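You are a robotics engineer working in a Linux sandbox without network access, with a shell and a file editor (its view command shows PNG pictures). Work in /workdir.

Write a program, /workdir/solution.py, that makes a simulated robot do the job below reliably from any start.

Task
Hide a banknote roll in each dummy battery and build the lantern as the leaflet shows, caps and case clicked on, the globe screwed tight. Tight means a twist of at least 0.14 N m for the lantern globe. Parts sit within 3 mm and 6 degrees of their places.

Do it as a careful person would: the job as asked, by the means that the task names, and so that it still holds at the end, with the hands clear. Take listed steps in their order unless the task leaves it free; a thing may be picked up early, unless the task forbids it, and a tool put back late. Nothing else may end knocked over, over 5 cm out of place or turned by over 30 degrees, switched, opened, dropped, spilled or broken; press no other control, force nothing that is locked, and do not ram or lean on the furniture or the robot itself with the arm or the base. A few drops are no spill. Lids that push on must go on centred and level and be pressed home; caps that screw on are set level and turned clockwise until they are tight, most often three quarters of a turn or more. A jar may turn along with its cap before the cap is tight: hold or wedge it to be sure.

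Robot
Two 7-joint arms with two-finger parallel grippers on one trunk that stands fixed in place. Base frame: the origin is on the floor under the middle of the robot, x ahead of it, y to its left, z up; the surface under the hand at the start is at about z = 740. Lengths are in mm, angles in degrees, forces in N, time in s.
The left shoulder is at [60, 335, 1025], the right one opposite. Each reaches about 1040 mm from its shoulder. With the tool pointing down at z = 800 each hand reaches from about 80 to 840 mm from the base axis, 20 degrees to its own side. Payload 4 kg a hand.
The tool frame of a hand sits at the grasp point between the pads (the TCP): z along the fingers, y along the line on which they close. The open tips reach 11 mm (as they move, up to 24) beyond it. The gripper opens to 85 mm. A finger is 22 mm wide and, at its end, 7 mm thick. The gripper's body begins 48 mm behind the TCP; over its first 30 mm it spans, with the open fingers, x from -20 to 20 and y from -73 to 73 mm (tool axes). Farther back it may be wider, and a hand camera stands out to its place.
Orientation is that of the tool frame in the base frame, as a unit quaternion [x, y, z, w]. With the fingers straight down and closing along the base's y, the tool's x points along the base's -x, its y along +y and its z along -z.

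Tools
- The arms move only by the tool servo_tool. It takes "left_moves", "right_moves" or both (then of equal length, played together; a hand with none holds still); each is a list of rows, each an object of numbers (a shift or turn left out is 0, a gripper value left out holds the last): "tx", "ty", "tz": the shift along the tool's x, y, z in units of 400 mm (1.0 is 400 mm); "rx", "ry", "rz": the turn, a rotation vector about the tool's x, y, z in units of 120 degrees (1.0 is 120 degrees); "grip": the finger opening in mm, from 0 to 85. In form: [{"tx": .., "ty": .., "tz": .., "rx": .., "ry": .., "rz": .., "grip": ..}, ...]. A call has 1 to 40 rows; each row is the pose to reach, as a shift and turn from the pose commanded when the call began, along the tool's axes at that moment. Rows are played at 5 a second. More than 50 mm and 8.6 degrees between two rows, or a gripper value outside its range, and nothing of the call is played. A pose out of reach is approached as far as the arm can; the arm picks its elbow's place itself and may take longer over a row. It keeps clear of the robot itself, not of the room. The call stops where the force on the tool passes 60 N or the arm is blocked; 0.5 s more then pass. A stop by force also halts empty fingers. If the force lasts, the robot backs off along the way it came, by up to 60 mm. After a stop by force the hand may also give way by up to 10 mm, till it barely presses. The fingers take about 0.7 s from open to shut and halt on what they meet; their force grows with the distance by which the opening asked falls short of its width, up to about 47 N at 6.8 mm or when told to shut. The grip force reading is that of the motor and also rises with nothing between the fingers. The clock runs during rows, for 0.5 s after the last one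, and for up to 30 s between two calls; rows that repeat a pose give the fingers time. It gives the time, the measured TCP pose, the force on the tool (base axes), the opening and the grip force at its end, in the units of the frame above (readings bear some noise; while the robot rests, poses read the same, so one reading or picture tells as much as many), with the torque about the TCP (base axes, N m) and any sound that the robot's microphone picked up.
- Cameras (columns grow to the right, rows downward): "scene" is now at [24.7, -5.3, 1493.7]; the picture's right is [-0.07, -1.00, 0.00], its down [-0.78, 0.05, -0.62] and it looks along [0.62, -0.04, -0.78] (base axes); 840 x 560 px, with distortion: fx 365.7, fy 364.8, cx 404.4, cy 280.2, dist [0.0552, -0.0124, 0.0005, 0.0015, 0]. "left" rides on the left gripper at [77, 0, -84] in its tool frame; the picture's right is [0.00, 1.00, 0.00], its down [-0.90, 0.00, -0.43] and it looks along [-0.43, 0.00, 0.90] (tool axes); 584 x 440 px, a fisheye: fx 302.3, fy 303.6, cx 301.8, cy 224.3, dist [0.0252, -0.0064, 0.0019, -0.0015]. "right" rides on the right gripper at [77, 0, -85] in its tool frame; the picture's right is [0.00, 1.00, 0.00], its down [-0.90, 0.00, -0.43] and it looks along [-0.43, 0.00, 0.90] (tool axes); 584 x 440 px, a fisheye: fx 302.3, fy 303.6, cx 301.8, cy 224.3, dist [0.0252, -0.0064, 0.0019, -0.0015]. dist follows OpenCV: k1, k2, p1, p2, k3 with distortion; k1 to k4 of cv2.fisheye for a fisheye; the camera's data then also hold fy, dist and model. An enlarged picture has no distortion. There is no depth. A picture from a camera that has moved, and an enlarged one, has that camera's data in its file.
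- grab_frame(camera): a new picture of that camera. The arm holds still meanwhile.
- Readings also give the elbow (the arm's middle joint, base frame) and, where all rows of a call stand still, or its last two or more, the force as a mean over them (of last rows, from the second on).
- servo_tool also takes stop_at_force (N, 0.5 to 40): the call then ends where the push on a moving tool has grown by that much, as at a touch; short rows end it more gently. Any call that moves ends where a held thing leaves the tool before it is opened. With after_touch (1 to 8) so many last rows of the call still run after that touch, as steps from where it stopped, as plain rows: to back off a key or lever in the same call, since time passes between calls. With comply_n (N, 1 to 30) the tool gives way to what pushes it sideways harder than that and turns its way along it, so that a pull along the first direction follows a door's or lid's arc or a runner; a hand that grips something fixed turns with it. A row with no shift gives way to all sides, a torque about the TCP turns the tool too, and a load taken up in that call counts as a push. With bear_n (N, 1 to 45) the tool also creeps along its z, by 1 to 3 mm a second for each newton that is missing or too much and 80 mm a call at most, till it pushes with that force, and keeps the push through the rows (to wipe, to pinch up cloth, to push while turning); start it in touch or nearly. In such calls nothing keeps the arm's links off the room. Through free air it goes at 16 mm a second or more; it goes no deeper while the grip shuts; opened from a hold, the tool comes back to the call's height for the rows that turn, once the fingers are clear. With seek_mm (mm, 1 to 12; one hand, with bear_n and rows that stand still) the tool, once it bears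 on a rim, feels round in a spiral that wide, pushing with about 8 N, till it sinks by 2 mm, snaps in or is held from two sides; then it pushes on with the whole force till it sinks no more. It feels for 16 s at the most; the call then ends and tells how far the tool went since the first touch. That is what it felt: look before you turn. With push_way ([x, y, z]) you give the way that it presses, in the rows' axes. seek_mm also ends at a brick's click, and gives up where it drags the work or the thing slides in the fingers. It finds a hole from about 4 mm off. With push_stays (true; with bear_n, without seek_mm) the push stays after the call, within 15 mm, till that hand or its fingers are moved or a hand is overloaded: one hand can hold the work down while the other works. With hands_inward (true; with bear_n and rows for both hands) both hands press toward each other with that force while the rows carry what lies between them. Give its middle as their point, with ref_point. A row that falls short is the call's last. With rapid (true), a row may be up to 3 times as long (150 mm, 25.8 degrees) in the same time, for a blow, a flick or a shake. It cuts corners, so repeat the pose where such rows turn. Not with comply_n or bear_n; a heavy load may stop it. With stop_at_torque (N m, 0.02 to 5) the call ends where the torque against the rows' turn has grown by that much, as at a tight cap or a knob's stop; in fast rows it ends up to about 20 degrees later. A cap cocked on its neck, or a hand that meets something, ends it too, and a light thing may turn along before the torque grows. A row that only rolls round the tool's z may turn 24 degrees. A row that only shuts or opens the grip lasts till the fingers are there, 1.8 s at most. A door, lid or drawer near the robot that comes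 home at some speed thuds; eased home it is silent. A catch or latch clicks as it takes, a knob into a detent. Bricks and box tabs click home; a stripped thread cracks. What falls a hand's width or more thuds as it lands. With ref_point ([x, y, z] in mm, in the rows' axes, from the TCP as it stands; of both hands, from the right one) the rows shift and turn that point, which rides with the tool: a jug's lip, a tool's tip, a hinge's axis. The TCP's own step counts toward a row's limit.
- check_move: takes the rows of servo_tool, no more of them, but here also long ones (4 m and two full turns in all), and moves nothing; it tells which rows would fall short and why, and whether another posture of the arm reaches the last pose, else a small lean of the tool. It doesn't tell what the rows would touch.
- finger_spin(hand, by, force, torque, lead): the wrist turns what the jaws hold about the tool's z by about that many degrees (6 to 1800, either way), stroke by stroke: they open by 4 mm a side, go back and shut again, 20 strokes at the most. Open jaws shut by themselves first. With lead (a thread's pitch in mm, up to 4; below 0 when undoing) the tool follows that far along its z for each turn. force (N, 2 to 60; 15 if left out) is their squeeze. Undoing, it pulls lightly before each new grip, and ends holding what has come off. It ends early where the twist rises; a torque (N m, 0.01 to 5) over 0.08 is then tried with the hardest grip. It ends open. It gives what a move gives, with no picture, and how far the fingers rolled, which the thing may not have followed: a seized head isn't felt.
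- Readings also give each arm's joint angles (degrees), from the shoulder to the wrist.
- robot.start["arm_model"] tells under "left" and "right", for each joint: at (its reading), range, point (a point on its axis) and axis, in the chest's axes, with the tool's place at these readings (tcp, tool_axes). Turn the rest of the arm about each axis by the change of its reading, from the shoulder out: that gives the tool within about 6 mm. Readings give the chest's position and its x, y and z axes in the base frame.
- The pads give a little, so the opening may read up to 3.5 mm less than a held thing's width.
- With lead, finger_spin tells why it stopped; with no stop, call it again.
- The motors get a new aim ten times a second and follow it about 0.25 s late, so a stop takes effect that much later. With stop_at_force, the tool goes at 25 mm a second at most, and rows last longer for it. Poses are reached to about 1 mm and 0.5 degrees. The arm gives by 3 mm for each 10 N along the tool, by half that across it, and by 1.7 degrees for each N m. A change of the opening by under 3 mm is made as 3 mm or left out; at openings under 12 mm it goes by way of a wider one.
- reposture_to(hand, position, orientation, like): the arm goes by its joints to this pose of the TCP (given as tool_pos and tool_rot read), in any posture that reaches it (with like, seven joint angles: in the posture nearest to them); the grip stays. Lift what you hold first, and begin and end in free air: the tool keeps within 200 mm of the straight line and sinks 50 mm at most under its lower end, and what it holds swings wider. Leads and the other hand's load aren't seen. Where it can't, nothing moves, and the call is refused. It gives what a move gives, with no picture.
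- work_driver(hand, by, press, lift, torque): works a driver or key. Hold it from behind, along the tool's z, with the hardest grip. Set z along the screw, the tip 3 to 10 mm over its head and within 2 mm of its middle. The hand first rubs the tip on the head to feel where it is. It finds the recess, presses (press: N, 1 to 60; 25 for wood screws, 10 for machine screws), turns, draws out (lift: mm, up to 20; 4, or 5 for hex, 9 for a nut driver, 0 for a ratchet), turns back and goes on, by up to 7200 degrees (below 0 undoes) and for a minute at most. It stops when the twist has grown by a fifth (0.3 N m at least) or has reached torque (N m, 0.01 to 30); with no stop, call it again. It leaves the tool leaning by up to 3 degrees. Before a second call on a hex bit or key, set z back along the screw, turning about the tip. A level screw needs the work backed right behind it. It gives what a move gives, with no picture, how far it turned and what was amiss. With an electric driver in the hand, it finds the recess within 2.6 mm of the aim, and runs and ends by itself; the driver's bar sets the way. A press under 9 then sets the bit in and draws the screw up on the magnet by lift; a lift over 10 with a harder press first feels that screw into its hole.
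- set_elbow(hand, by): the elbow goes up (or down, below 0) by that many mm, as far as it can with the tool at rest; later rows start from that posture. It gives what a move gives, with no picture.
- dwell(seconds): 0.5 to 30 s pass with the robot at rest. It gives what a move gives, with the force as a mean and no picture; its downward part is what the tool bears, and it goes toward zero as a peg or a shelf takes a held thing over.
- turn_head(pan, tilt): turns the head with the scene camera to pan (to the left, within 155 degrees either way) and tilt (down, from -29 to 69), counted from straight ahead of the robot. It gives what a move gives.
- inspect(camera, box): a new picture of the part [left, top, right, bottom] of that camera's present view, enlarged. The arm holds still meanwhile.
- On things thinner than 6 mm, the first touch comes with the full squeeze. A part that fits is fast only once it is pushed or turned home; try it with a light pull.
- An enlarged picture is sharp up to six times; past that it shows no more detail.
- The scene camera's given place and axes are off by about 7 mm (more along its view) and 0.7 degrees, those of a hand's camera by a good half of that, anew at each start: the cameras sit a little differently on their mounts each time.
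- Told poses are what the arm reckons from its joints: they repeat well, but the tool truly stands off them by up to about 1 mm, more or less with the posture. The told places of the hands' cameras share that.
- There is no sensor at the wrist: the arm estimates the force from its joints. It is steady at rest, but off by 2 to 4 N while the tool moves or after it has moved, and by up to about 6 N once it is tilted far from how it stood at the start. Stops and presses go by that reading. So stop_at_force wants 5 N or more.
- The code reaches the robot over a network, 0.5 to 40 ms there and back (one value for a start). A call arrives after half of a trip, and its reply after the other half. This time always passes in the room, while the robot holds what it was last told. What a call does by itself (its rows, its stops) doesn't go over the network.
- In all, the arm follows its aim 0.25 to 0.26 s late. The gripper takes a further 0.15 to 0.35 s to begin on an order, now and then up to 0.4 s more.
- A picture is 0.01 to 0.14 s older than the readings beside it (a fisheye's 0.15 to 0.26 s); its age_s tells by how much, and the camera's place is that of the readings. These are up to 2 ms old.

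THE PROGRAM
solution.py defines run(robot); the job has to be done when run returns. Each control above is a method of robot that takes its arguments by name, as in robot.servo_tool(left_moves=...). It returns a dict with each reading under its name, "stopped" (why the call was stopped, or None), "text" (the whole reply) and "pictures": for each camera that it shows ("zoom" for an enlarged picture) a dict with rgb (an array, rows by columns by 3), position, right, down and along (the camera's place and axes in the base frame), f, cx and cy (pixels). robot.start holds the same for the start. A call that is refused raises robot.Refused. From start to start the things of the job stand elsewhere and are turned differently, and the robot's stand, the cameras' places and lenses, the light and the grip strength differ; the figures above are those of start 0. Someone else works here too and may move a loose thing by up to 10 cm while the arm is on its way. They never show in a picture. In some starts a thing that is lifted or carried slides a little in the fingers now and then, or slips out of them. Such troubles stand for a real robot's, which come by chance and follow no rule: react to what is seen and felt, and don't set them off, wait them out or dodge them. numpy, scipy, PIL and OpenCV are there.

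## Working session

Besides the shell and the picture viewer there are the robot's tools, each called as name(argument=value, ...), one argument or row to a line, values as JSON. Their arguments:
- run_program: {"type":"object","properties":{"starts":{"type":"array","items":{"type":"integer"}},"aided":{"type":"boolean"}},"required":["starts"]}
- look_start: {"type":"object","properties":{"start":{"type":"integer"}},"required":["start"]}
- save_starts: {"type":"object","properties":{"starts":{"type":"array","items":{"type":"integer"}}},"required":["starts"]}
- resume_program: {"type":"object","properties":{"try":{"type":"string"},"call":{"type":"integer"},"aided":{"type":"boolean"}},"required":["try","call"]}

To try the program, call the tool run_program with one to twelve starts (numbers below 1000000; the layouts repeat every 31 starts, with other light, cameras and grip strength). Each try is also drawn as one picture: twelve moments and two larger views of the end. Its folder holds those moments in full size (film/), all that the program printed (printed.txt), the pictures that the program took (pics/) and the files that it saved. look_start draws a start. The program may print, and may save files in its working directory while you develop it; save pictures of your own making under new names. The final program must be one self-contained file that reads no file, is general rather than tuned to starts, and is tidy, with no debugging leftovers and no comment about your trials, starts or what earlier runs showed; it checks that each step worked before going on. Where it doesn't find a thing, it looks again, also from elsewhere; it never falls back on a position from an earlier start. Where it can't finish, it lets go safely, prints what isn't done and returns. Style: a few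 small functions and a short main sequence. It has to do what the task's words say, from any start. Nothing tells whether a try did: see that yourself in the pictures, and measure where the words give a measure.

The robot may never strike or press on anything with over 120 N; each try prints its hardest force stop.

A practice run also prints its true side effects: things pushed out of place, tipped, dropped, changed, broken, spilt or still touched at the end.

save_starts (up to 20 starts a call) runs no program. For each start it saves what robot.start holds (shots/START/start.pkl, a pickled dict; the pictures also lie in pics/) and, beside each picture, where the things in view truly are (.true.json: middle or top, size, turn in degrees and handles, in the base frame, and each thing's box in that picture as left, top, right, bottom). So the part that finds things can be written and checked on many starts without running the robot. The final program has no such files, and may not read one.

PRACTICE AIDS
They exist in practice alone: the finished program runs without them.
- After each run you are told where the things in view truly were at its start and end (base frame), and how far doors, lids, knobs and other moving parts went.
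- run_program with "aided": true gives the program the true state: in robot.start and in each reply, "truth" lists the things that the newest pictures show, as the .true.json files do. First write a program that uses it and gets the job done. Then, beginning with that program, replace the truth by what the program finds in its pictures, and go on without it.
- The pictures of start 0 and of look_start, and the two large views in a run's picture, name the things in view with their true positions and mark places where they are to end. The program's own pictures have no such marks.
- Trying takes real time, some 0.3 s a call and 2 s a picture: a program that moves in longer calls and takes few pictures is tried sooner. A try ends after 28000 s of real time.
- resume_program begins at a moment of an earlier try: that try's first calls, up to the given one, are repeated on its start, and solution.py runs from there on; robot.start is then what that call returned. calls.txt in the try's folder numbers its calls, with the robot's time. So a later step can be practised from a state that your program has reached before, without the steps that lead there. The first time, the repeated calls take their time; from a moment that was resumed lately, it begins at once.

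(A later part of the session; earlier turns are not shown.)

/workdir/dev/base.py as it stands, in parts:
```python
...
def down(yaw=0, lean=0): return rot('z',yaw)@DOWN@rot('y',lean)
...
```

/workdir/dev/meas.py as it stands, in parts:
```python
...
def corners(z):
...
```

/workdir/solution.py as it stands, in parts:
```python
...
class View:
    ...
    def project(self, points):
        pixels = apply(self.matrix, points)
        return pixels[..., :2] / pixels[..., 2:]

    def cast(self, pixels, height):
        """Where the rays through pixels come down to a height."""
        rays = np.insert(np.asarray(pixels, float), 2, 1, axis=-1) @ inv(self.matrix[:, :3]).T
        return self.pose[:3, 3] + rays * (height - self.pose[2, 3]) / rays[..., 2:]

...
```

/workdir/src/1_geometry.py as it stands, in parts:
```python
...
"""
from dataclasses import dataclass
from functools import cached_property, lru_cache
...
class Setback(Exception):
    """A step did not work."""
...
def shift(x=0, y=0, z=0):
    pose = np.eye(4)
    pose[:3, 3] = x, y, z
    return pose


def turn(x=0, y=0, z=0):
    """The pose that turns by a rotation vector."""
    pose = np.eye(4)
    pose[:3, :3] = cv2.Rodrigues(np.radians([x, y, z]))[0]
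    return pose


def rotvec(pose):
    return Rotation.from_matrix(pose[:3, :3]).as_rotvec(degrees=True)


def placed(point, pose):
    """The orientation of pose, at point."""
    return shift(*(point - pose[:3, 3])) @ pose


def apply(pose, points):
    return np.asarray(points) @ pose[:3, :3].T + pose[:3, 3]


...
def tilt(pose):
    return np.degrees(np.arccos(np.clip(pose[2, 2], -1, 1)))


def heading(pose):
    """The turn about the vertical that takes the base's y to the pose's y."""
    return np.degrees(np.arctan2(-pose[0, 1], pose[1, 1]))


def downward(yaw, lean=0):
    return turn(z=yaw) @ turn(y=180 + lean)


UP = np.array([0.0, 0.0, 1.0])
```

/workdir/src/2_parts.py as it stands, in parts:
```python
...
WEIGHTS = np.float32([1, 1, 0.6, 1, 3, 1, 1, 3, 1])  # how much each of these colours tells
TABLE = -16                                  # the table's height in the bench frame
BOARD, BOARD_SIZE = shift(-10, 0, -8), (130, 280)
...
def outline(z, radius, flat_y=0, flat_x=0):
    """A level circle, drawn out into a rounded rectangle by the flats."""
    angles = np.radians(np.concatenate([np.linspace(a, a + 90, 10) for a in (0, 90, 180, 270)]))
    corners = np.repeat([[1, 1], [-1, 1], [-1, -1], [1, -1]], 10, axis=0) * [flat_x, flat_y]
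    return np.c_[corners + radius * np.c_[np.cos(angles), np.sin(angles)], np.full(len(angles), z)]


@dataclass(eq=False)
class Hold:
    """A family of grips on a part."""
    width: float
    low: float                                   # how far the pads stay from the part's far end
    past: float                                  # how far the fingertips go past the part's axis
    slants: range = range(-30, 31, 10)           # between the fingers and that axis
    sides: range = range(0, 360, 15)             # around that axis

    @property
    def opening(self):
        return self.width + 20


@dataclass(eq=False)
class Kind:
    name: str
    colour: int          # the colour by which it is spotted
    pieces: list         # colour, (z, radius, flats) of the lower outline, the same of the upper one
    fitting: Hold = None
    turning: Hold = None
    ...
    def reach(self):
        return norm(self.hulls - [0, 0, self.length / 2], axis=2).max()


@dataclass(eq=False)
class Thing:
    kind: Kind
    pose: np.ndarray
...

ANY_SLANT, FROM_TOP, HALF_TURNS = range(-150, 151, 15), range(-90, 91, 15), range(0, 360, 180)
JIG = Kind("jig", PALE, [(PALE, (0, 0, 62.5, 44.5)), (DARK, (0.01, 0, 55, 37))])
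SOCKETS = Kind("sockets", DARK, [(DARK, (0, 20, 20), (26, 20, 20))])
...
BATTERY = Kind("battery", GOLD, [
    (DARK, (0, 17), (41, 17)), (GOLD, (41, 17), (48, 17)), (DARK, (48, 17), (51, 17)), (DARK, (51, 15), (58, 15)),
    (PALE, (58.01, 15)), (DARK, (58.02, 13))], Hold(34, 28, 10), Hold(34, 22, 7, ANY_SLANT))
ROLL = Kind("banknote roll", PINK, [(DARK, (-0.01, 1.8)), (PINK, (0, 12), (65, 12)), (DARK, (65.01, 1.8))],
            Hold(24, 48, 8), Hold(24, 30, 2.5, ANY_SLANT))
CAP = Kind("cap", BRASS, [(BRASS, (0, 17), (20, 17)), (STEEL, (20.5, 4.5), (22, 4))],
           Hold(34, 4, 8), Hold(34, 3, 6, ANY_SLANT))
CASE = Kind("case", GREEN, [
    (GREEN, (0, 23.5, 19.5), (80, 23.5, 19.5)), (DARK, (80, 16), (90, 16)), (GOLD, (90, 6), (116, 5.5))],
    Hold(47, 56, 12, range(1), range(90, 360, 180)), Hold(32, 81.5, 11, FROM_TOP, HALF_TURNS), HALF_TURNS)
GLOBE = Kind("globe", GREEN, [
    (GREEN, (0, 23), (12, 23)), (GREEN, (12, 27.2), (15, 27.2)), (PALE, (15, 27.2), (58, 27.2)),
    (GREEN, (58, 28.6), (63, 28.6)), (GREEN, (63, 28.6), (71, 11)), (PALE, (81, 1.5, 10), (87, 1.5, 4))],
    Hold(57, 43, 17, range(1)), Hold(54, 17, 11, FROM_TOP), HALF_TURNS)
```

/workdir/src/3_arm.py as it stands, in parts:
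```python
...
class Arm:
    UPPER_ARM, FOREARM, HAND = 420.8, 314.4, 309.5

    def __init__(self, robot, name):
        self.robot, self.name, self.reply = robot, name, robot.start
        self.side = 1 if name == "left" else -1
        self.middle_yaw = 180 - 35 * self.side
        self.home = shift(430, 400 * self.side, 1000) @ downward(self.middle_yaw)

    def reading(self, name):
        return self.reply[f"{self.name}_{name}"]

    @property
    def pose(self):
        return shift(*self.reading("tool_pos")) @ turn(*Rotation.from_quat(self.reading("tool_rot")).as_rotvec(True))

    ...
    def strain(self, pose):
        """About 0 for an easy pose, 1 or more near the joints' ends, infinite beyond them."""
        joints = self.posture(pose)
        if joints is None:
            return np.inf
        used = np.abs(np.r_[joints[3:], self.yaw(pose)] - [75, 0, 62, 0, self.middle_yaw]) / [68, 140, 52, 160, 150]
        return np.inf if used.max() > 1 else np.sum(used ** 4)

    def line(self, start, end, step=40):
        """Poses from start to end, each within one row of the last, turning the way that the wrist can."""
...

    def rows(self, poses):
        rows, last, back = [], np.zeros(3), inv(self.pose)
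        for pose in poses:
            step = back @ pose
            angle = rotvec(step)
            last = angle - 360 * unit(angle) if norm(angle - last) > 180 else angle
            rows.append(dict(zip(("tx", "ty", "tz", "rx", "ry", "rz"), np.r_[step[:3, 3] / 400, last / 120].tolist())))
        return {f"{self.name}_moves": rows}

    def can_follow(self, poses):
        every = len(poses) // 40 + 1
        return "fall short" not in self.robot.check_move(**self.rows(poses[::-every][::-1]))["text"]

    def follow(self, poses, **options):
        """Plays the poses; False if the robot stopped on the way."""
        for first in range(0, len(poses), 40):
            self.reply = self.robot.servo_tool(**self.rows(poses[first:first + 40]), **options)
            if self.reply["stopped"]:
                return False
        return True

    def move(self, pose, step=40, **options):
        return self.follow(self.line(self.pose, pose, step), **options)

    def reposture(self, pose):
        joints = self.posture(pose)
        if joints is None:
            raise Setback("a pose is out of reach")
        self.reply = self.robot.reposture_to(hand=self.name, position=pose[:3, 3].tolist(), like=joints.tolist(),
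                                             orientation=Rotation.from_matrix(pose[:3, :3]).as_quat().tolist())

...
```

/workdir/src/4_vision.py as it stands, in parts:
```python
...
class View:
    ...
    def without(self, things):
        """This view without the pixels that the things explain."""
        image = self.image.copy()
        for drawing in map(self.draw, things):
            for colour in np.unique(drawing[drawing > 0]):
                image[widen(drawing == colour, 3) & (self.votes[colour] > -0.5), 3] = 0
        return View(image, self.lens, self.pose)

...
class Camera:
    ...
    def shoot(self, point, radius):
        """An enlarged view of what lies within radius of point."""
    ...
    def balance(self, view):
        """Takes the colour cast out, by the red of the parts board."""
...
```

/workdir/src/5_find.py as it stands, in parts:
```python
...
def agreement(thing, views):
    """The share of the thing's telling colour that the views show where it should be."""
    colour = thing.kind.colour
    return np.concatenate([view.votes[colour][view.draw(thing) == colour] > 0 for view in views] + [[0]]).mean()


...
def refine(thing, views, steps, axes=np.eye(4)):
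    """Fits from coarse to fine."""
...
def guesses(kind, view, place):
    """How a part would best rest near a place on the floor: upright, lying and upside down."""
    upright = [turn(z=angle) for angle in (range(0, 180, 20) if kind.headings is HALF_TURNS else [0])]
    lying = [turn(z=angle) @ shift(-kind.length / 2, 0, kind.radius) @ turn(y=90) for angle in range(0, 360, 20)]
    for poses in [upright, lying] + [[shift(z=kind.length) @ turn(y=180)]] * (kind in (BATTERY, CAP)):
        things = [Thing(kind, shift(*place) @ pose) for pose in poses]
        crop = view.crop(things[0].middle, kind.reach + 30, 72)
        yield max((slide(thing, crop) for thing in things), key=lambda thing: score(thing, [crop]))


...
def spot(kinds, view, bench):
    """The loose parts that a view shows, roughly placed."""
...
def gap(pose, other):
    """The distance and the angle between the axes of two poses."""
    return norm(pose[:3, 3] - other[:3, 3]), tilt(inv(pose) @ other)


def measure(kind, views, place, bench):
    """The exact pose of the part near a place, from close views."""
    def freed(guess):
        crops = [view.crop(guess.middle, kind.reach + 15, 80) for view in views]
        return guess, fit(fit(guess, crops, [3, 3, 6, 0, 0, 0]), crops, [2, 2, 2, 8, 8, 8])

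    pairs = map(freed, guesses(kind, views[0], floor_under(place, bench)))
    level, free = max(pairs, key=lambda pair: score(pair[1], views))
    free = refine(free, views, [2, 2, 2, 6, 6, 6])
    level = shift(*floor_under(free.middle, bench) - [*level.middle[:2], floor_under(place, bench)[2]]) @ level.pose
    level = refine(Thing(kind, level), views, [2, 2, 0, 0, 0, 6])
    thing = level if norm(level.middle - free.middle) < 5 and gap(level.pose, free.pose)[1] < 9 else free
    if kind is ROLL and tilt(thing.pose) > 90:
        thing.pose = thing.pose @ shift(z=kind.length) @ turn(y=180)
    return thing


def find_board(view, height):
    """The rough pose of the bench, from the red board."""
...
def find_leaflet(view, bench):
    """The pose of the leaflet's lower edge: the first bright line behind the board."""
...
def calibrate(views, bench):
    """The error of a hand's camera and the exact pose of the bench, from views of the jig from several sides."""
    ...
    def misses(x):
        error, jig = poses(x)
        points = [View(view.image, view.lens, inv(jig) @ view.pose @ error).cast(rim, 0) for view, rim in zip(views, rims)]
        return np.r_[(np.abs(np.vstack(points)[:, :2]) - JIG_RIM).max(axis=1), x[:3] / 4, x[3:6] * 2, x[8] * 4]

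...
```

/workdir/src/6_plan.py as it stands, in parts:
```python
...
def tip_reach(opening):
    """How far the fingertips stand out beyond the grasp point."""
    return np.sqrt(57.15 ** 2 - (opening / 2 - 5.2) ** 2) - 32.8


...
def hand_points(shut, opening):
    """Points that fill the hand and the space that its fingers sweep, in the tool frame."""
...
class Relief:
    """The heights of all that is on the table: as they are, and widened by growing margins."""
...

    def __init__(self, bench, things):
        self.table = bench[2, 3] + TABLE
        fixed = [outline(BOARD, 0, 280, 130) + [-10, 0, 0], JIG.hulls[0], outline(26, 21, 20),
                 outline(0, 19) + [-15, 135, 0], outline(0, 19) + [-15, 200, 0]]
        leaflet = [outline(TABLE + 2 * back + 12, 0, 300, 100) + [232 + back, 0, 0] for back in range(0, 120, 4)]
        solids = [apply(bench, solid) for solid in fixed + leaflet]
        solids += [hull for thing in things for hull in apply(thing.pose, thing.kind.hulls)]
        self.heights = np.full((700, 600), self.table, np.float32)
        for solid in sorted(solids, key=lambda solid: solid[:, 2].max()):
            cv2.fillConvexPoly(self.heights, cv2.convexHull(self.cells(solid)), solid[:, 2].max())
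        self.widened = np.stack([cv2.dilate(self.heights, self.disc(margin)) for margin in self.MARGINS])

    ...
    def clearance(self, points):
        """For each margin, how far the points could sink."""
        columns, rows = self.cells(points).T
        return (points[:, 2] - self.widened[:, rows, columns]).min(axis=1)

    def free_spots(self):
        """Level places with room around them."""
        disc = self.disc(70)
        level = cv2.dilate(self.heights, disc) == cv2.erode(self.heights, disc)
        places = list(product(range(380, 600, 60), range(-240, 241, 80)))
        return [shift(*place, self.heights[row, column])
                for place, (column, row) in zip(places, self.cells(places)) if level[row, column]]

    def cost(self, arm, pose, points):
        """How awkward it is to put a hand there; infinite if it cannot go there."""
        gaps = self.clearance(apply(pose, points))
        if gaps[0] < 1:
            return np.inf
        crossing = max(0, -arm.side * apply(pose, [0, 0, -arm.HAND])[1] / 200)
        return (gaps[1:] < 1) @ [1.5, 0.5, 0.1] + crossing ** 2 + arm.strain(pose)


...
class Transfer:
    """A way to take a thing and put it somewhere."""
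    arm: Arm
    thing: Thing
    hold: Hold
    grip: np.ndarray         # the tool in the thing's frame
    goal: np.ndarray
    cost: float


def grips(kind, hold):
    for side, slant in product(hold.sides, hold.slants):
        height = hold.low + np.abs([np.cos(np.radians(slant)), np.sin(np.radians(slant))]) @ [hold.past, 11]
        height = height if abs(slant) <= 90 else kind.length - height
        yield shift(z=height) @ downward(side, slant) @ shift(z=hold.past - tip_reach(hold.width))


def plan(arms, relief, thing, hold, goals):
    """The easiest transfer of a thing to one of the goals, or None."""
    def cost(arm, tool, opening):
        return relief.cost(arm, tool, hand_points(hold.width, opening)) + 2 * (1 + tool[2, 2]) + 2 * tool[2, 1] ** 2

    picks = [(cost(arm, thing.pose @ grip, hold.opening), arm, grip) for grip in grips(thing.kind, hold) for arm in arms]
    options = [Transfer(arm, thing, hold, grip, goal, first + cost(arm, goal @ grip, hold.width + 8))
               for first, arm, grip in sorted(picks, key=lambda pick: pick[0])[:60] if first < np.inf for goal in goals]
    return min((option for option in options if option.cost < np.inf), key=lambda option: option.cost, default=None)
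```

View /workdir/pics/m.png

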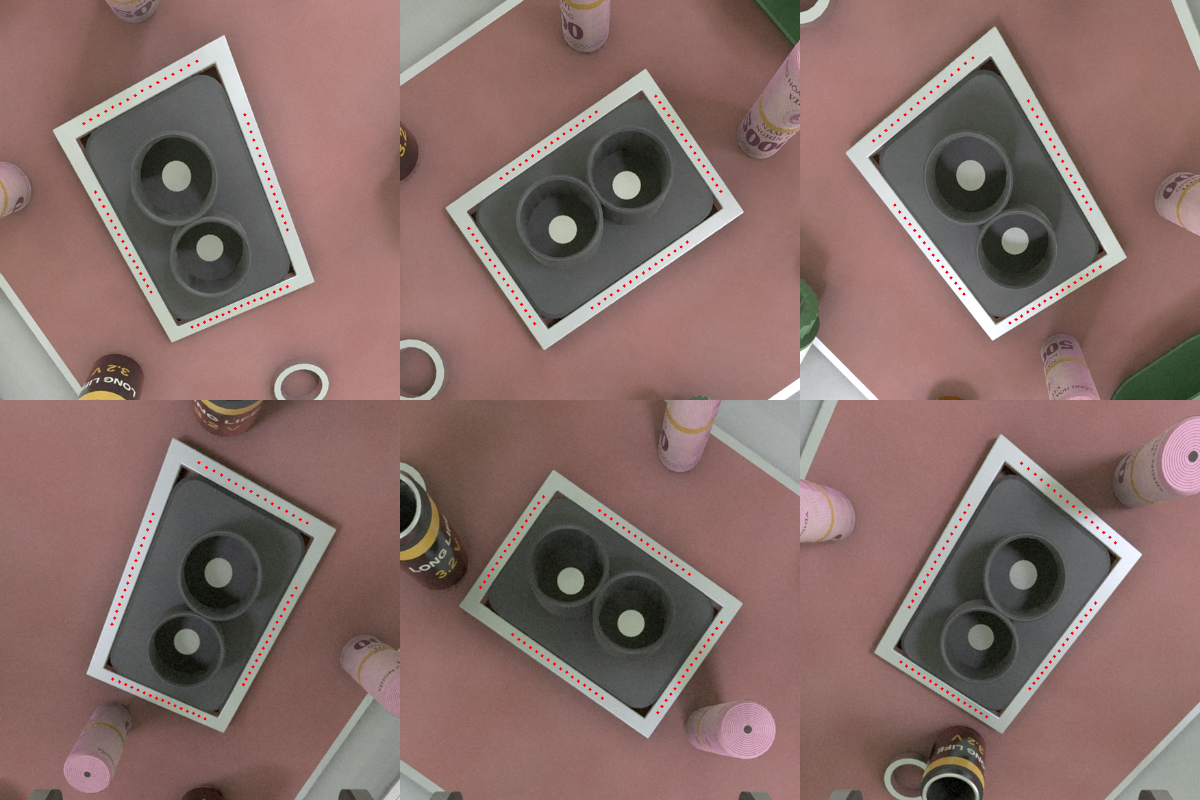

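```bash
cd /workdir && python3 - <<'E'
s=open('src/5_find.py').read()
s=s.replace("x[:3] / 4, x[3:6] * 2, x[8] * 4]","x * [0.7, 0.7, 0.5, 8, 8, 8, 0, 0, 4, 0]]")
s=s.replace('''    if kind is ROLL and tilt(thing.pose) > 90:
        thing.pose = thing.pose @ shift(z=kind.length) @ turn(y=180)
''','''    if kind is ROLL and tilt(thing.pose) > 90:
        thing.pose = thing.pose @ shift(z=kind.length) @ turn(y=180)
    if tilt(thing.pose) > 45 and kind is not CASE:
        thing.pose = thing.pose @ turn(z=np.degrees(np.arctan2(thing.pose[2, 1], thing.pose[2, 0])))
''')
a=s.index('def gap'); b=s.index('def measure'); g=s[a:b]; s=s[:a]+s[b:]
s=s.replace("lying = [turn(z=angle) @ shift(-kind.length / 2, 0, kind.radius) @ turn(y=90) for","lying = [turn(z=angle) @ kind.lying for")
open('src/5_find.py','w').write(s)
s=open('src/1_geometry.py').read()
s=s.replace("def downward",g+"def downward")
open('src/1_geometry.py','w').write(s)
s=open('src/2_parts.py').read()
s=s.replace('''axis=2).max()
''','''axis=2).max()

    @cached_property
    def lying(self):
        return shift(-self.length / 2, 0, self.radius) @ turn(y=90)
''')
s=s.rstrip()+'''


@dataclass
class Step:
    """A picture of the leaflet."""
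    kind: Kind
    places: tuple            # along the foot
    home: float              # the height of the part when it is home
    loose: float             # how much higher it is let go
    shoulder: float          # the height on the part at which fingertips press it
    spread: float            # and their opening
    clicks: bool = False


PAIR = -19.6, 19.6
STEPS = [Step(BATTERY, PAIR, 4, 0, 58, 16), Step(ROLL, PAIR, 7, 9, 65, 0), Step(CAP, PAIR, 56, 1, 22, 0, clicks=True),
         Step(CASE, (0,), 4, 1, 80, 46, clicks=True), Step(GLOBE, (0,), 84, 8, 67, 40)]

'''
open('src/2_parts.py','w').write(s)

s=open('src/3_arm.py').read()
s=s.replace('''downward(self.middle_yaw)
''','''downward(self.middle_yaw)
        self.camera = Camera(robot, name, self)
        self.clicked = False

    def call(self, control, **arguments):
        self.reply = getattr(self.robot, control)(**arguments)
        self.clicked |= bool(re.search("heard:.*(snap|click)", self.reply["text"]))
''',1)
s=s.replace("self.reply = self.robot.servo_tool(**self.rows(","self.call(\"servo_tool\", **self.rows(")
a=s.index('        self.reply = self.robot.reposture_to')
s=s[:a]+'''        self.call("reposture_to", hand=self.name, position=pose[:3, 3].tolist(), like=joints.tolist(),
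                  orientation=Rotation.from_matrix(pose[:3, :3]).as_quat().tolist())

    def grip(self, opening):
        self.call("servo_tool", **{f"{self.name}_moves": [{"grip": opening}]})

    def push(self, force, **options):
        """Presses down with a force and eases off again."""
        self.follow([self.pose] * 10, bear_n=force, push_way=(-self.pose[2, :3]).tolist(), **options)
        self.move(shift(z=max(0, self.reading("ft_force")[2] - 5) / self.STIFFNESS) @ self.pose, 10)

'''
s=s.replace("420.8, 314.4, 309.5\n","420.8, 314.4, 309.5\n    STIFFNESS = 1.5          # N per mm\n")
open('src/3_arm.py','w').write(s)
s=open('src/1_geometry.py').read().replace("from dataclasses","import re\nfrom dataclasses"); open('src/1_geometry.py','w').write(s)

s=open('src/6_plan.py').read()
a=s.index('    def __init__(self, bench'); b=s.index('        for solid in sorted')
s=s[:a]+'''    def __init__(self, bench, leaflet, things):
        board = [outline(0, 0, *BOARD_SIZE[::-1])] + [outline(8, 19) + [0, ring, 0] for ring in (125, 200)]
        slope = [outline(2 * back + 16, 0, 300, 100) + [96 + back, 0, 0] for back in range(0, 132, 4)]
        solids = [*apply(bench @ BOARD, board), *apply(leaflet, slope)]
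        solids += [hull for thing in things for hull in apply(thing.pose, thing.kind.hulls)]
        self.heights = np.full((700, 600), bench[2, 3] + TABLE, np.float32)
'''+s[b:]
s=s.replace('''        gaps = self.clearance(apply(pose, points))
''','''        gaps = self.clearance(apply(pose, points))
''').replace("+ crossing ** 2 + arm.strain(pose)","+ crossing ** 2 + 2 * (1 + pose[2, 2] + pose[2, 1] ** 2) + arm.strain(pose)")
s=s.replace('''    def free_spots''','''    def above(self, pose, points):
        """The pose, raised as far as is needed to keep points in its frame clear of everything."""
        return shift(z=max(0, 14 - self.clearance(apply(pose, points))[2])) @ pose

    def free_spots''')
a=s.index('def plan(')
s=s[:a]+'''def easiest_transfer(arms, relief, thing, hold, goals):
    taking, leaving = hand_points(hold.width, hold.opening), hand_points(hold.width, hold.width + 10)
    picks = [(relief.cost(arm, thing.pose @ grip, taking), arm, grip) for grip in grips(thing.kind, hold) for arm in arms]
    options = [Transfer(arm, thing, hold, grip, goal, cost + relief.cost(arm, goal @ grip, leaving))
               for cost, arm, grip in sorted(picks, key=lambda pick: pick[0])[:60] if cost < np.inf for goal in goals]
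    return min((option for option in options if option.cost < np.inf), key=lambda option: option.cost, default=None)


def plan(arms, relief, thing, seat):
    """A transfer into the seat; failing that, one that stands the thing up or lays it where it is easier to take."""
    kind = thing.kind
    spots = sorted(relief.free_spots(), key=lambda spot: norm(spot[:2, 3] - [450, thing.middle[1] / 2]))[:5]
    seated = [seat @ turn(z=angle) for angle in kind.headings]
    standing = [spot @ turn(z=angle) for spot in spots for angle in range(0, 360, 30)]
    lying = [spot @ turn(z=way) @ kind.lying @ turn(z=angle) for spot in spots for way in (-70, 70) for angle in kind.headings]
    for hold, goals in (kind.fitting, seated), (kind.turning, standing), (kind.turning, lying):
        if transfer := easiest_transfer(arms, relief, thing, hold, goals):
            return transfer
    raise Setback(f"no hand can get at the {kind.name}")

'''
open('src/6_plan.py','w').write(s)
E
cat > src/7_cell.py <<'E'

# ---------------------------------------------------------------- the workplace

BARE_HAND = hand_points(0, 85)


class Workplace:
    """The robot and what it knows of the table."""

    def __init__(self, robot):
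        self.robot = robot
        self.arms = [Arm(robot, "left"), Arm(robot, "right")]
        self.scene = self.bench = self.leaflet = self.held = None
        self.built, self.loose = [], []

    @property
    def fixed(self):
        return [Thing(JIG, self.bench), Thing(SOCKETS, self.bench)] + self.built

    def relief(self):
        return Relief(self.bench, self.leaflet, self.fixed + self.loose)

    def open_seats(self, step):
        seats = [self.bench @ shift(0, place, step.home) for place in step.places]
        taken = [thing.pose for thing in self.built if thing.kind is step.kind]
        return [seat for seat in seats if not any(np.allclose(seat, pose) for pose in taken)]

    def travel(self, arm, goal):
        """Takes a hand over everything to the goal, or as near above it as is clear."""
        self.park(but=arm)
        relief, points = self.relief(), np.vstack([BARE_HAND, self.held.load] if self.held else [BARE_HAND])
        start, goal = arm.pose, relief.above(goal, points)
        middle = shift(520, 100 * arm.side, 900)
        for via in [[]] + [[middle @ downward(arm.yaw(pose))] for pose in (goal, start, arm.home)]:
            path = arm.route(relief.arch(arm, [start, *via, goal], points))
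            if arm.can_follow(path):
                break
        else:
            high = [shift(z=max(0, 1030 - pose[2, 3])) @ pose for pose in (start, goal)]
            arm.move(high[0])
            arm.reposture(high[1])
            path = arm.route([high[1], goal])
        if not (arm.follow(path) and arm.move(goal)) or gap(arm.pose, goal)[0] > 6:
            raise Setback(arm.reply["stopped"] or "a hand fell short of its goal")

    def park(self, but=None):
        for arm in self.arms:
            if arm is not but and gap(arm.pose, arm.home)[0] > 20:
                self.travel(arm, arm.home)

    def easiest(self, choices):
        """The hand and the list of poses, out of the choices, that it reaches most easily."""
        relief = self.relief()
        options = [(sum(relief.cost(arm, relief.above(pose, BARE_HAND), BARE_HAND) for pose in poses), arm, poses)
                   for arm in self.arms for poses in choices]
        cost, arm, poses = min(options, key=lambda option: option[0])
        if cost == np.inf:
            raise Setback("a place is out of reach")
        return arm, poses

    def view_from(self, arm, pose, point, radius):
        self.travel(arm, pose)
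        return arm.camera.shoot(point, radius)

    def close_views(self, point, radius, offsets=((45, -75, 125), (-25, 0, 115), (45, 75, 125))):
        """Views of a point by a hand's camera, with the point at each of the offsets in the tool frame."""
        arm, poses = self.easiest([[shift(*point) @ downward(yaw, lean) @ inv(shift(*offset)) for offset in offsets]
                                   for yaw in range(0, 360, 30) for lean in (-25, 0, 15, 35)])
        arm.grip(85)
        return [self.view_from(arm, pose, point, radius) for pose in poses]


def take_bearings(place):
    """Finds the board, the leaflet and the jig, and calibrates the cameras on them."""
    for arm in place.arms:
        arm.move(arm.home)
        arm.reposture(arm.home)
    place.robot.turn_head(pan=0, tilt=55)
    scene = place.scene = Camera(place.robot, "scene")
    height = WORKTOP[2] + BOARD[2, 3] - TABLE
    scene.balance(scene.shoot(WORKTOP, (600, 300, 0)))
    view = scene.shoot(find_board(scene.shoot(WORKTOP, (600, 300, 0)), height)[:3, 3], (370, 200, 0))
    seen = find_board(view, height)
    leaflet = inv(seen) @ find_leaflet(view, seen)
    place.bench = placed(view.cast(view.project(seen[:3, 3]), WORKTOP[2] - TABLE), seen)
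    place.leaflet = place.bench @ leaflet
    left, right = (calibrate_hand(place, arm) for arm in place.arms)
    place.bench = shift(*(left + right)[:3, 3] / 2) @ turn(z=heading(left + right))
    place.leaflet = place.bench @ leaflet
    scene.error = inv(view.pose) @ place.bench @ inv(seen) @ view.pose


def calibrate_hand(place, arm):
    """Calibrates a hand's camera on the jig; gives the pose of the bench."""
    stands = [(-80, 0, (40, 0, 100)), (-40, 0, (30, 70, 200)), (0, 25, (45, 0, 120)), (30, 0, (0, -70, 120)),
              (60, 10, (45, 0, 200)), (100, 0, (40, 0, 100))]
    poses = [place.bench @ downward(arm.middle_yaw + yaw * arm.side, lean) @ inv(shift(*offset))
             for yaw, lean, offset in stands]
    poses = [pose for pose in poses if arm.strain(pose) < np.inf]
    arm.camera.balance(place.view_from(arm, poses[0], place.bench[:3, 3], 120))
    views = [place.view_from(arm, pose, place.bench[:3, 3], 105) for pose in poses]
    arm.camera.error, bench = calibrate(views, place.bench)
    return bench


def overviews(place):
    """Views of the table: by the head, then by the hands from above."""
    place.park()
    yield place.scene.shoot(apply(place.bench, [-40, 0, 0]), (370, 200, 0))
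    yield place.scene.shoot(WORKTOP, (600, 300, 0))
    for aside, ahead in product((0, 230, -230), (40, -170)):
        yield from place.close_views(apply(place.bench, [ahead, aside, 0]), 190, [(20, 0, 230)])


def find(place, kind):
    """Looks over the table for the loose parts, and gives the exact pose of one of this kind."""
    kinds = [step.kind for step in STEPS[::-1] for _ in place.open_seats(step)]
    for count, view in enumerate(overviews(place)):
        if count == 0:
            place.loose = spot(kinds, view.without(place.fixed), place.bench)
        else:
            place.loose = [thing for thing in place.loose if thing.kind is not kind]
            place.loose += spot([kind] * kinds.count(kind), view.without(place.fixed + place.loose), place.bench)
        for guess in sorted(place.loose, key=lambda thing: gap(thing.pose, place.bench)[0]):
            if guess.kind is kind and (thing := locate(place, guess)):
                place.loose.remove(guess)
                return thing
    raise Setback(f"the {kind.name} is nowhere to be seen")


def locate(place, guess):
    """The exact pose of a part that was spotted, or None if it is not there."""
    others = place.fixed + [thing for thing in place.loose if thing is not guess]
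    for _ in range(3):
        views = [view.without(others) for view in place.close_views(guess.middle, guess.kind.reach + 25)]
        thing = measure(guess.kind, views, guess.middle, place.bench)
        if agreement(thing, views) < 0.3:
            return None
        if norm(thing.middle - guess.middle) < 15:
            return thing
        guess = thing

E
cat > src/8_job.py <<'E'

# ---------------------------------------------------------------- handling

def pick(place, transfer):
    arm, thing, hold = transfer.arm, transfer.thing, transfer.hold
    tool = thing.pose @ transfer.grip
    place.loose.append(thing)
    arm.grip(hold.opening)
    view = place.view_from(arm, tool, thing.middle, thing.kind.reach + 15)
    now = refine(thing, [view], [2, 2, 0, 0, 0, 0])
    if agreement(now, [view]) < 0.25 or gap(now.pose, thing.pose)[0] > 4:
        raise Setback(f"the {thing.kind.name} has moved")
    if not (arm.move(tool, 8, stop_at_force=8) and arm.move(tool)):
        raise Setback(f"the fingers met something on their way to the {thing.kind.name}")
    arm.grip(hold.width - (5 if thing.kind is ROLL else 10))
    if abs(arm.reading("grip_width") - hold.width) > 3:
        raise Setback(f"the fingers missed the {thing.kind.name}")
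    place.loose.remove(thing)
    place.held = transfer


def carry(place, transfer):
    """Brings the held part over its goal, allowing for how it has shifted between the fingers."""
    arm, kind = transfer.arm, transfer.thing.kind
    for _ in range(3):
        place.travel(arm, transfer.goal @ transfer.grip)
        if abs(arm.reading("grip_width") - transfer.hold.width) > 3.5:
            raise Setback(f"the {kind.name} has slipped out")
        expected = Thing(kind, arm.pose @ inv(transfer.grip))
        view = arm.camera.shoot(expected.middle, kind.reach + 15)
        seen = refine(expected, [view], [2, 0, 3, 0, 5, 0], arm.pose)
        place.note("in hand", expected, seen, view)
        break


def lower(transfer):
    """Lowers the held part until it rests, feeling for the opening if need be; True if it got to its goal."""
    arm, tool = transfer.arm, transfer.goal @ transfer.grip
    arm.move(shift(z=-5) @ tool, 3, stop_at_force=7)
    if arm.pose[2, 3] - tool[2, 3] > 1.5:
        arm.push(15, seek_mm=5)
    return arm.pose[2, 3] - tool[2, 3] < 4


def release(place):
    transfer, place.held = place.held, None
    place.loose.append(Thing(transfer.thing.kind, transfer.arm.pose @ inv(transfer.grip)))
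    transfer.arm.grip(transfer.hold.width + 10)


def set_down(place, transfer):
    for _ in range(3):
        carry(place, transfer)
        if lower(transfer):
            return release(place)
    raise Setback(f"the {transfer.thing.kind.name} does not go in")


def let_go(place):
    """Puts down what a hand still holds and takes the hands out of the way."""
    if transfer := place.held:
        arm = transfer.arm
        if arm.reading("grip_width") > transfer.hold.width - 3.5:
            with suppress(Setback, place.robot.Refused):
                spots = [placed(spot[:3, 3] + 30 * UP, arm.pose) for spot in place.relief().free_spots()]
                place.travel(arm, min(spots, key=arm.strain, default=arm.pose))
            arm.move(shift(z=WORKTOP[2] - arm.pose[2, 3]) @ arm.pose, 4, stop_at_force=7)
        release(place)
    for arm in place.arms:
        arm.grip(min(85, arm.reading("grip_width") + 10))
        if gap(arm.pose, arm.home)[0] > 20:
            arm.move(shift(z=80) @ arm.pose)


# ---------------------------------------------------------------- fastening

def come_down(place, seat, height, opening, headings, beyond=0):
    """Lowers fingertips to a height over a seat; gives the hand and the pose that it aimed for."""
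    arm, (tool,) = place.easiest([[seat @ shift(z=height + tip_reach(opening)) @ downward(yaw)] for yaw in headings])
    place.travel(arm, tool)
    arm.grip(opening)
    arm.move(shift(z=-beyond) @ tool, 3, stop_at_force=7)
    return arm, tool


def press_home(place, step, seat):
    """Presses the part as far as is needed, and feels by its height that it is home."""
    arm, tool = come_down(place, seat, step.shoulder, step.spread, step.kind.headings, beyond=12)
    for force in 20, 35, 45, 45, None:
        proud = arm.pose[2, 3] - tool[2, 3]
        place.note("proud", proud)
        if abs(proud) < 2.5 and (any(arm.clicked for arm in place.arms) or not step.clicks):
            return arm.move(shift(z=10) @ arm.pose)
        if force is None or step.kind is GLOBE or not -2.5 < proud < step.loose + 4:
            raise Setback(f"the {step.kind.name} is not home")
        arm.push(force)


def screw_tight(place, seat):
    hold = GLOBE.fitting
    arm, tool = come_down(place, seat, hold.low + 10, hold.opening, range(0, 360, 30))
    if gap(arm.pose, tool)[0] > 4:
        raise Setback("the fingers met something on their way to the globe")
    for _ in range(4):
        arm.call("finger_spin", hand=arm.name, by=720, force=20, torque=TWIST, lead=3)
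        if "rose to the torque" in arm.reply["text"]:
            return
    raise Setback("the globe does not get tight")


def install(place, step):
    """Takes one part a stage further; True once it is home."""
    thing = find(place, step.kind)
    seat = min(place.open_seats(step), key=lambda seat: gap(seat, thing.pose)[0])
    resting = shift(z=step.loose) @ seat
    if gap(thing.pose, seat)[0] < step.loose + 3 and tilt(thing.pose) < 6:
        place.loose.append(thing)
    else:
        transfer = plan(place.arms, place.relief(), thing, resting)
        pick(place, transfer)
        for arm in place.arms:
            arm.clicked = False
        set_down(place, transfer)
        if transfer.hold is not step.kind.fitting:
            return
    if step.kind is GLOBE:
        screw_tight(place, seat)
    press_home(place, step, seat)
    place.loose.pop()
    place.built.append(Thing(step.kind, seat))


def do_step(place, step):
    for _ in range(8 * len(step.places)):
        try:
            install(place, step)
        except (Setback, place.robot.Refused) as setback:
            print(f"Trying again: {setback}.")
            let_go(place)
        if not place.open_seats(step):
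            return
    raise Setback("too many attempts failed")


def run(robot):
    place, to_do = Workplace(robot), list(STEPS)
    try:
        take_bearings(place)
        while to_do:
            do_step(place, to_do[0])
            to_do.pop(0)
        place.park()
        print("The lantern is built.")
    except (Setback, robot.Refused) as setback:
        let_go(place)
        print(f"Stopped: {setback}. Not fitted: {', '.join(step.kind.name for step in to_do) or 'nothing'}.")
E
python3 - <<'E'
s=open('/workdir/src/6_plan.py').read()
s=s.replace('''    def free_spots''','''    def arch(self, arm, poses, points):
        """Corners of a way through the poses: straight up, level over everything, straight down."""
        height = max(pose[2, 3] + 20 - self.clearance(apply(pose, points))[-1] for pose in arm.route(poses, 15))
        return [poses[0], *(shift(z=max(0, height - pose[2, 3])) @ pose for pose in poses), poses[-1]]

    def free_spots''')
s=s.replace('''    cost: float
''','''    cost: float

    @property
    def load(self):
        """Points on the thing, in the tool frame."""
        return apply(inv(self.grip), self.thing.kind.hulls).reshape(-1, 3)
''')
open('/workdir/src/6_plan.py','w').write(s)
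s=open('/workdir/src/3_arm.py').read()
s=s.replace('''    def rows(''','''    def route(self, corners, step=30):
        """Poses along straight lines through the corners, with a short rest at each."""
        return [pose for start, end in zip(corners, corners[1:]) for pose in self.line(start, end, step) + [end]]

    def rows(''')
open('/workdir/src/3_arm.py','w').write(s)
s=open('/workdir/src/1_geometry.py').read().replace("from dataclasses","from contextlib import suppress\nfrom dataclasses"); open('/workdir/src/1_geometry.py','w').write(s)
s=open('/workdir/src/2_parts.py').read().replace("TABLE = -16","WORKTOP = 530, 0, 740                        # the table in front of the robot\nTWIST = 0.4                                  # N m, well over what counts as tight\nTABLE = -16"); open('/workdir/src/2_parts.py','w').write(s)
E
cat > dev/debug.py <<'E'


# ======== development instrumentation
import pickle, time as _time, traceback
np.set_printoptions(precision=1, suppress=True, linewidth=200)
LOG=[]; REC=[]; G={}
def log(*a):
    t=max(x.reply['time'] for x in G['place'].arms) if 'place' in G else 0
    LOG.append('%4.0f '%t+' '.join('%.2f'%x if isinstance(x,float) else str(x) for x in a))
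_print=print
def print(*a): log('PRINT',*a); _print(str(a[0])[:110])
def pack(v): return dict(jpg=cv2.imencode('.jpg',v.image[...,2::-1].clip(0,255).astype(np.uint8),[1,97])[1],alpha=cv2.imencode('.png',np.uint8(v.image[...,3]*255))[1],lens=v.lens,pose=v.pose)
def tr(t):
    c=[q for q in G.get('truth',[]) if q['name'].endswith(t.kind.name)]
    return min(c,key=lambda q:norm(q['centre']-t.middle)) if c else None
def vs(t):
    q=tr(t); return '%s tilt %.0f'%(t.middle,tilt(t.pose))+(' ERR %s/%d y%d'%(t.middle-q['centre'],q['tilt'],q['yaw']) if q else '')
def rec(tag,views,things,**kw): REC.append(dict(tag=tag,line=len(LOG),views=[pack(v) for v in views],things=[(t.kind.name,t.pose) for t in things],truth=G.get('truth'),bench=G['place'].bench,**kw))
class Spy:
    def __init__(s,r): s.r=r; s.start=r.start; s.Refused=r.Refused; s.n=0
    def __getattr__(s,k):
        def f(**kw):
            s.n+=1; r=getattr(s.r,k)(**kw)
            if r.get('pictures') and 'truth' in r: G['truth']=r['truth']
            x=[l[:130] for l in r['text'].split('\n') if not l.startswith(('left_','right_','chest','head','time','left joints','right joints')) and 'as was asked' not in l]
            if k in('servo_tool','finger_spin','reposture_to') and (x or k!='servo_tool' or 'bear_n' in kw) or k=='check_move' and 'fall short' in r['text']: log('   #%d'%s.n,k,kw.get('bear_n',''),*x[:3])
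            return r
        return f
def wrap(name,after):
    f=globals()[name]
    def g(*a,**k):
        r=f(*a,**k); after(r,*a,**k); return r
    globals()[name]=g
wrap('spot',lambda r,kinds,view,bench:(log('spot #%d'%G['place'].robot.n,len(r),'of',len(kinds),[t.kind.name+vs(t) for t in r if tr(t) and norm(tr(t)['centre']-t.middle)>13]),rec('spot',[view],r,kinds=[k.name for k in kinds])))
wrap('measure',lambda r,kind,views,place,bench:(log(' measure',kind.name,vs(r),'h%.0f'%heading(r.pose),'agree',float(agreement(r,views))),rec('measure',views,[r],place=place)))
wrap('calibrate',lambda r,views,bench:(log('cal',len(views),r[0][:3,3],rotvec(r[0]),r[1][:3,3],float(heading(r[1]))),rec('cal',views,[])))
wrap('plan',lambda r,*a:log(' plan',r.arm.name,'fit' if r.hold is r.thing.kind.fitting else 'turn','slant %.0f'%(180-tilt(r.grip)),'yaw %.0f>%.0f'%(r.arm.yaw(r.thing.pose@r.grip),r.arm.yaw(r.goal@r.grip)),float(r.cost),r.goal[:3,3],'tilt %.0f'%tilt(r.goal)))
wrap('lower',lambda r,t,*a:log('  lower',r,(t.arm.pose@inv(t.grip)-t.goal)[:3,3],t.arm.reading('ft_force'),t.arm.reading('grip_width')))
def _note(s,what,*a):
    if what=='in hand':
        e,t,v=a; T=s.held.arm.pose; log('  in hand',apply(inv(T),t.middle)-apply(inv(T),e.middle),'rot %.1f'%(rotvec(t.pose@inv(e.pose))@T[:3,1]),vs(t),float(agreement(t,[v]))); rec('hand',[v],[e,t],tool=T)
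    else: log('  ',what,*a)
Workplace.note=_note
_init=Workplace.__init__
def _i(s,r): _init(s,r); G['place']=s
Workplace.__init__=_i
_run=run
def run(robot):
    t0=_time.process_time()
    try: _run(Spy(robot))
    except Exception: log(traceback.format_exc()); _print(traceback.format_exc()[-500:])
    log('cpu',_time.process_time()-t0); open('log.txt','w').write('\n'.join(LOG)+'\n'); pickle.dump(REC,open('R.pkl','wb'))
E
cat src/*.py dev/debug.py > solution.py; python3 -c "import solution"; python3 --version
```

```text
Python 3.13.15
```

run_program(
  starts=[0],
  aided=true,
)

```text
start 0: the program ran to its end; ended at 654 s after 485 calls; force stops 0; side effects: none; picture: runs/018_start0/film.png
truly, at the start (base frame, mm): dummy battery middle [608.0, -81.0, 777.0], turned 168.0 degrees; pink banknote roll middle [727.0, 34.0, 780.0], turned -28.0 degrees; dummy battery middle [730.0, 96.0, 777.0], turned -22.0 degrees; pink banknote roll middle [723.0, 194.0, 780.0], turned 87.0 degrees; battery cap middle [503.0, 94.0, 755.0], turned 64.0 degrees; battery cap middle [721.0, 299.0, 759.0], turned 12.0 degrees; lantern case middle [743.0, -64.0, 771.0], turned 143.0 degrees; lantern globe middle [629.0, -200.0, 776.0], turned -76.0 degrees; lantern foot middle [658.0, 50.0, 765.0], turned -90.0 degrees; red parts board middle [648.0, 50.0, 748.0], turned -90.0 degrees
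truly, at the end (base frame, mm): dummy battery middle [658.0, 30.0, 789.0], turned -158.0 degrees; pink banknote roll middle [659.0, 30.0, 795.0], turned -30.0 degrees; dummy battery middle [658.0, 69.0, 789.0], turned -25.0 degrees; pink banknote roll middle [658.0, 68.0, 795.0], turned 47.0 degrees; battery cap middle [658.0, 69.0, 823.0], turned 61.0 degrees; battery cap middle [658.0, 30.0, 823.0], turned 8.0 degrees; lantern case middle [743.0, -64.0, 771.0], turned 143.0 degrees; lantern globe middle [633.0, -199.0, 776.0], turned 2.0 degrees; lantern foot middle [658.0, 50.0, 765.0], turned -90.0 degrees; red parts board middle [648.0, 50.0, 748.0], turned -90.0 degrees; lantern leaflet middle [903.0, 78.0, 873.0], turned -93.0 degrees
Trying again: the cap has moved.
Trying again: no hand can get at the case.
Trying again: no hand can get at the case.
Trying again: no hand can get at the case.
Trying again: no hand can get at the case.
Trying again: no hand can get at the case.
Trying again: no hand can get at the case.
Trying again: no hand can get at the case.
Trying again: no hand can get at the case.
Stopped: too many attempts failed. Not fitted: case, globe.
```

```bash
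cd /workdir && head -64 runs/018_start0/log.txt | cut -c1-150; tail -1 runs/018_start0/log.txt
```

```text
   5    #4 reposture_to 
  13    #6 reposture_to 
  43 cal 5 [ 1.6 -0.8  1.5] [-0.2 -0.   0.3] [658.3  50.3 755.9] -0.17
  71 cal 5 [-0.7 -4.5  2.8] [-0.4  0.3  0. ] [658.3  49.2 755.4] -0.34
  77 spot #66 8 of 8 []
  96  measure battery [730.8  95.8 776.7] tilt 0 ERR [ 0.8 -0.2 -0.3]/0 y-22 h2 agree 0.68
  96  plan left fit slant 10 yaw 137>135 0.18 [658.4  69.4 759.7] tilt 0
 110   in hand [-2.8 -0.   2.7] rot -0.1 [656.4  71.8 821.2] tilt 0 ERR [-0.6  0.8 -3.8]/0 y-25 0.96
 114   lower True [ 1.3 -0.4  0.2] [-2.9, 1.9, 7.3] 33.70
 122    proud 0.44
 128 spot #103 7 of 7 []
 145  measure battery [607.7 -81.7 776.7] tilt 0 ERR [-0.3 -0.7 -0.3]/0 y168 h2 agree 0.94
 145  plan right fit slant 10 yaw 242>270 0.24 [658.2  30.2 759.7] tilt 0
 161   in hand [-2.8 -0.   3.8] rot -2.7 [657.9  28.1 856.6] tilt 3 ERR [-0.1 -3.9 -5.4]/0 y-164 0.99
 168   lower True [ 0.5 -0.  -0. ] [-0.9, 0.0, -0.3] 32.80
 183    proud 0.14
 190 spot #143 6 of 6 []
 207  measure banknote roll [727.6  33.5 780.2] tilt 0 ERR [ 0.6 -0.5  0.2]/0 y-28 h7 agree 0.91
 207  plan left fit slant 10 yaw 157>150 0.10 [658.2  30.2 771.7] tilt 0
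 222   in hand [-4.8 -0.   6.8] rot 0.8 [656.   31.  857.2] tilt 1 ERR [-3.   1.  -7.8]/1 y-35 0.72
 227   lower True [ 0.6  0.7 -2.5] [-0.3, 3.2, 4.5] 23.90
 235    proud 0.01
 241 spot #180 5 of 5 []
 259  measure banknote roll [724.1 192.9 780.2] tilt 0 ERR [ 1.1 -1.1  0.2]/0 y87 h8 agree 0.83
 259  plan left fit slant 10 yaw 143>105 0.18 [658.4  69.4 771.7] tilt 0
 275   in hand [-1.5 -0.   2. ] rot -0.4 [658.4  70.7 861.6] tilt 1 ERR [ 0.4 -0.3 -2.4]/1 y48 0.86
 280   lower True [ 0.8 -0.4 -2.1] [-0.5, 1.1, 4.1] 23.60
 290    proud 0.01
 296 spot #217 4 of 4 []
 312  measure cap [503.7  93.9 754.6] tilt 18 ERR [ 0.7 -0.1 -0.4]/16 y64 h3 agree 0.96
 312  plan left fit slant 30 yaw 183>60 2.73 [658.4  69.4 812.7] tilt 0
 319 PRINT Trying again: the cap has moved.
 327 spot #242 4 of 4 []
 343  measure cap [466.  134.3 750.7] tilt 0 ERR [ 1.  -0.7 -0.3]/0 y-174 h5 agree 0.94
 343  plan left fit slant 30 yaw 185>60 2.96 [658.4  69.4 812.7] tilt 0
 361   in hand [ 0.5 -0.   0.4] rot 1.9 [658.2  68.7 851.6] tilt 2 ERR [ 0.2 -1.3 -0.4]/0 y61 0.93
 365   lower True [ 0.2 -0.6  0.3] [-0.1, -0.3, 3.5] 34.00
 375    proud 1.21
 375    #275 servo_tool 20
 378    proud 0.61
 378    #277 servo_tool 35 heard: snap
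 381    proud -0.39
 387 spot #283 3 of 3 []
 403  measure cap [721.9 299.8 758.7] tilt 0 ERR [ 0.9  0.8 -0.3]/0 y12 h5 agree 0.97
 403  plan left fit slant 30 yaw 110>105 2.79 [658.2  30.2 812.7] tilt 0
 420   in hand [1.1 0.  1. ] rot -1.5 [659.5  29.4 856.3] tilt 2 ERR [ 0.5 -0.6  0.3]/0 y6 0.97
 423    #310 servo_tool 15 the left tool went since the first touch: [-6.1, 1.5, -1.8]
 441   lower True [-4.7  0.4  2.8] [6.4, -3.8, 6.0] 33.70
 450    proud 1.11
 450    #318 servo_tool 20
 453    proud 0.71
 453    #320 servo_tool 35 heard: snap
 457    proud -0.49
 463 spot #326 2 of 2 []
 478  measure case [742.7 -64.4 771.2] tilt 90 ERR [-0.3 -0.4  0.2]/90 y143 h53 agree 0.90
 478 PRINT Trying again: no hand can get at the case.
 488 spot #346 2 of 2 []
 502  measure case [742.3 -65.1 771.2] tilt 90 ERR [-0.7 -1.1  0.2]/90 y143 h53 agree 0.89
 502 PRINT Trying again: no hand can get at the case.
 512 spot #366 2 of 2 []
 526  measure case [742.6 -65.  771.2] tilt 90 ERR [-0.4 -1.   0.2]/90 y143 h53 agree 0.90
 526 PRINT Trying again: no hand can get at the case.
 536 spot #386 2 of 2 []
 550  measure case [742.1 -65.6 771.2] tilt 90 ERR [-0.9 -1.6  0.2]/90 y143 h53 agree 0.90
 654 cpu 97.18
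```

```bash
cd /workdir && python3 - <<'E'
s=open('src/2_parts.py').read()
s=s.replace('''    sides: range''','''    reverse: float = 0                           # where fingers that come from below cross that axis
    sides: range''')
s=s.replace("ANY_SLANT, FROM_TOP, HALF_TURNS = range(-150, 151, 15), range(-90, 91, 15), range(0, 360, 180)","ANY_SLANT, HALF_TURNS = range(-150, 151, 15), range(0, 360, 180)")
s=s.replace("Hold(34, 22, 7, ANY_SLANT)","Hold(34, 22, 7, ANY_SLANT, 22)").replace("Hold(24, 30, 2.5, ANY_SLANT)","Hold(24, 30, 2.5, ANY_SLANT, 28)")
s=s.replace("Hold(34, 4, 8), Hold(34, 3, 6, ANY_SLANT)","Hold(34, 6.5, 8), Hold(34, 3, 6, ANY_SLANT, 7)")
s=s.replace("Hold(47, 56, 12, range(1), range(90, 360, 180)), Hold(32, 81.5, 11, FROM_TOP, HALF_TURNS)","Hold(47, 56, 12, range(1), sides=range(90, 360, 180)), Hold(32, 81.5, 11, range(-100, 101, 10), 97)")
s=s.replace("Hold(54, 17, 11, FROM_TOP)","Hold(54, 17, 11, range(-135, 136, 15), 34)")
open('src/2_parts.py','w').write(s)
s=open('src/6_plan.py').read()
s=s.replace("else kind.length - height","else hold.reverse")
open('src/6_plan.py','w').write(s)
s=open('src/8_job.py').read()
s=s.replace('''    if arm.pose[2, 3] - tool[2, 3] > 1.5:
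        arm.push(15, seek_mm=5)
''','''    if arm.pose[2, 3] - tool[2, 3] > 1.5:
        arm.push(10)
    if arm.pose[2, 3] - tool[2, 3] > 4:
        arm.push(15, seek_mm=5)
''')
open('src/8_job.py','w').write(s)
s=open('dev/debug.py').read()
s=s.replace("vs(t),float(agreement(t,[v]))); rec('hand'","float(agreement(t,[v])),*(['TRUE',apply(inv(T),tr(t)['centre'])-apply(inv(T),e.middle),tr(t)['tilt']] if tr(t) else [])); rec('hand'")
s=s.replace("def print(*a): log('PRINT',*a); _print(str(a[0])[:110])","def print(*a):\n    log('PRINT',*a)\n    if 'again' not in a[0]: _print(str(a[0])[:110])")
s=s.replace("_init=Workplace","""def _picked(r,place,t):
    v=t.arm.camera.shoot(t.thing.middle,t.thing.kind.reach+15); rec('grasp',[v],[Thing(t.thing.kind,t.arm.pose@inv(t.grip))],tool=t.arm.pose)
wrap('pick',_picked)
_init=Workplace""")
open('dev/debug.py','w').write(s)
E
cat src/*.py dev/debug.py > solution.py; python3 -c "import solution"
```

```text
(no output)
```

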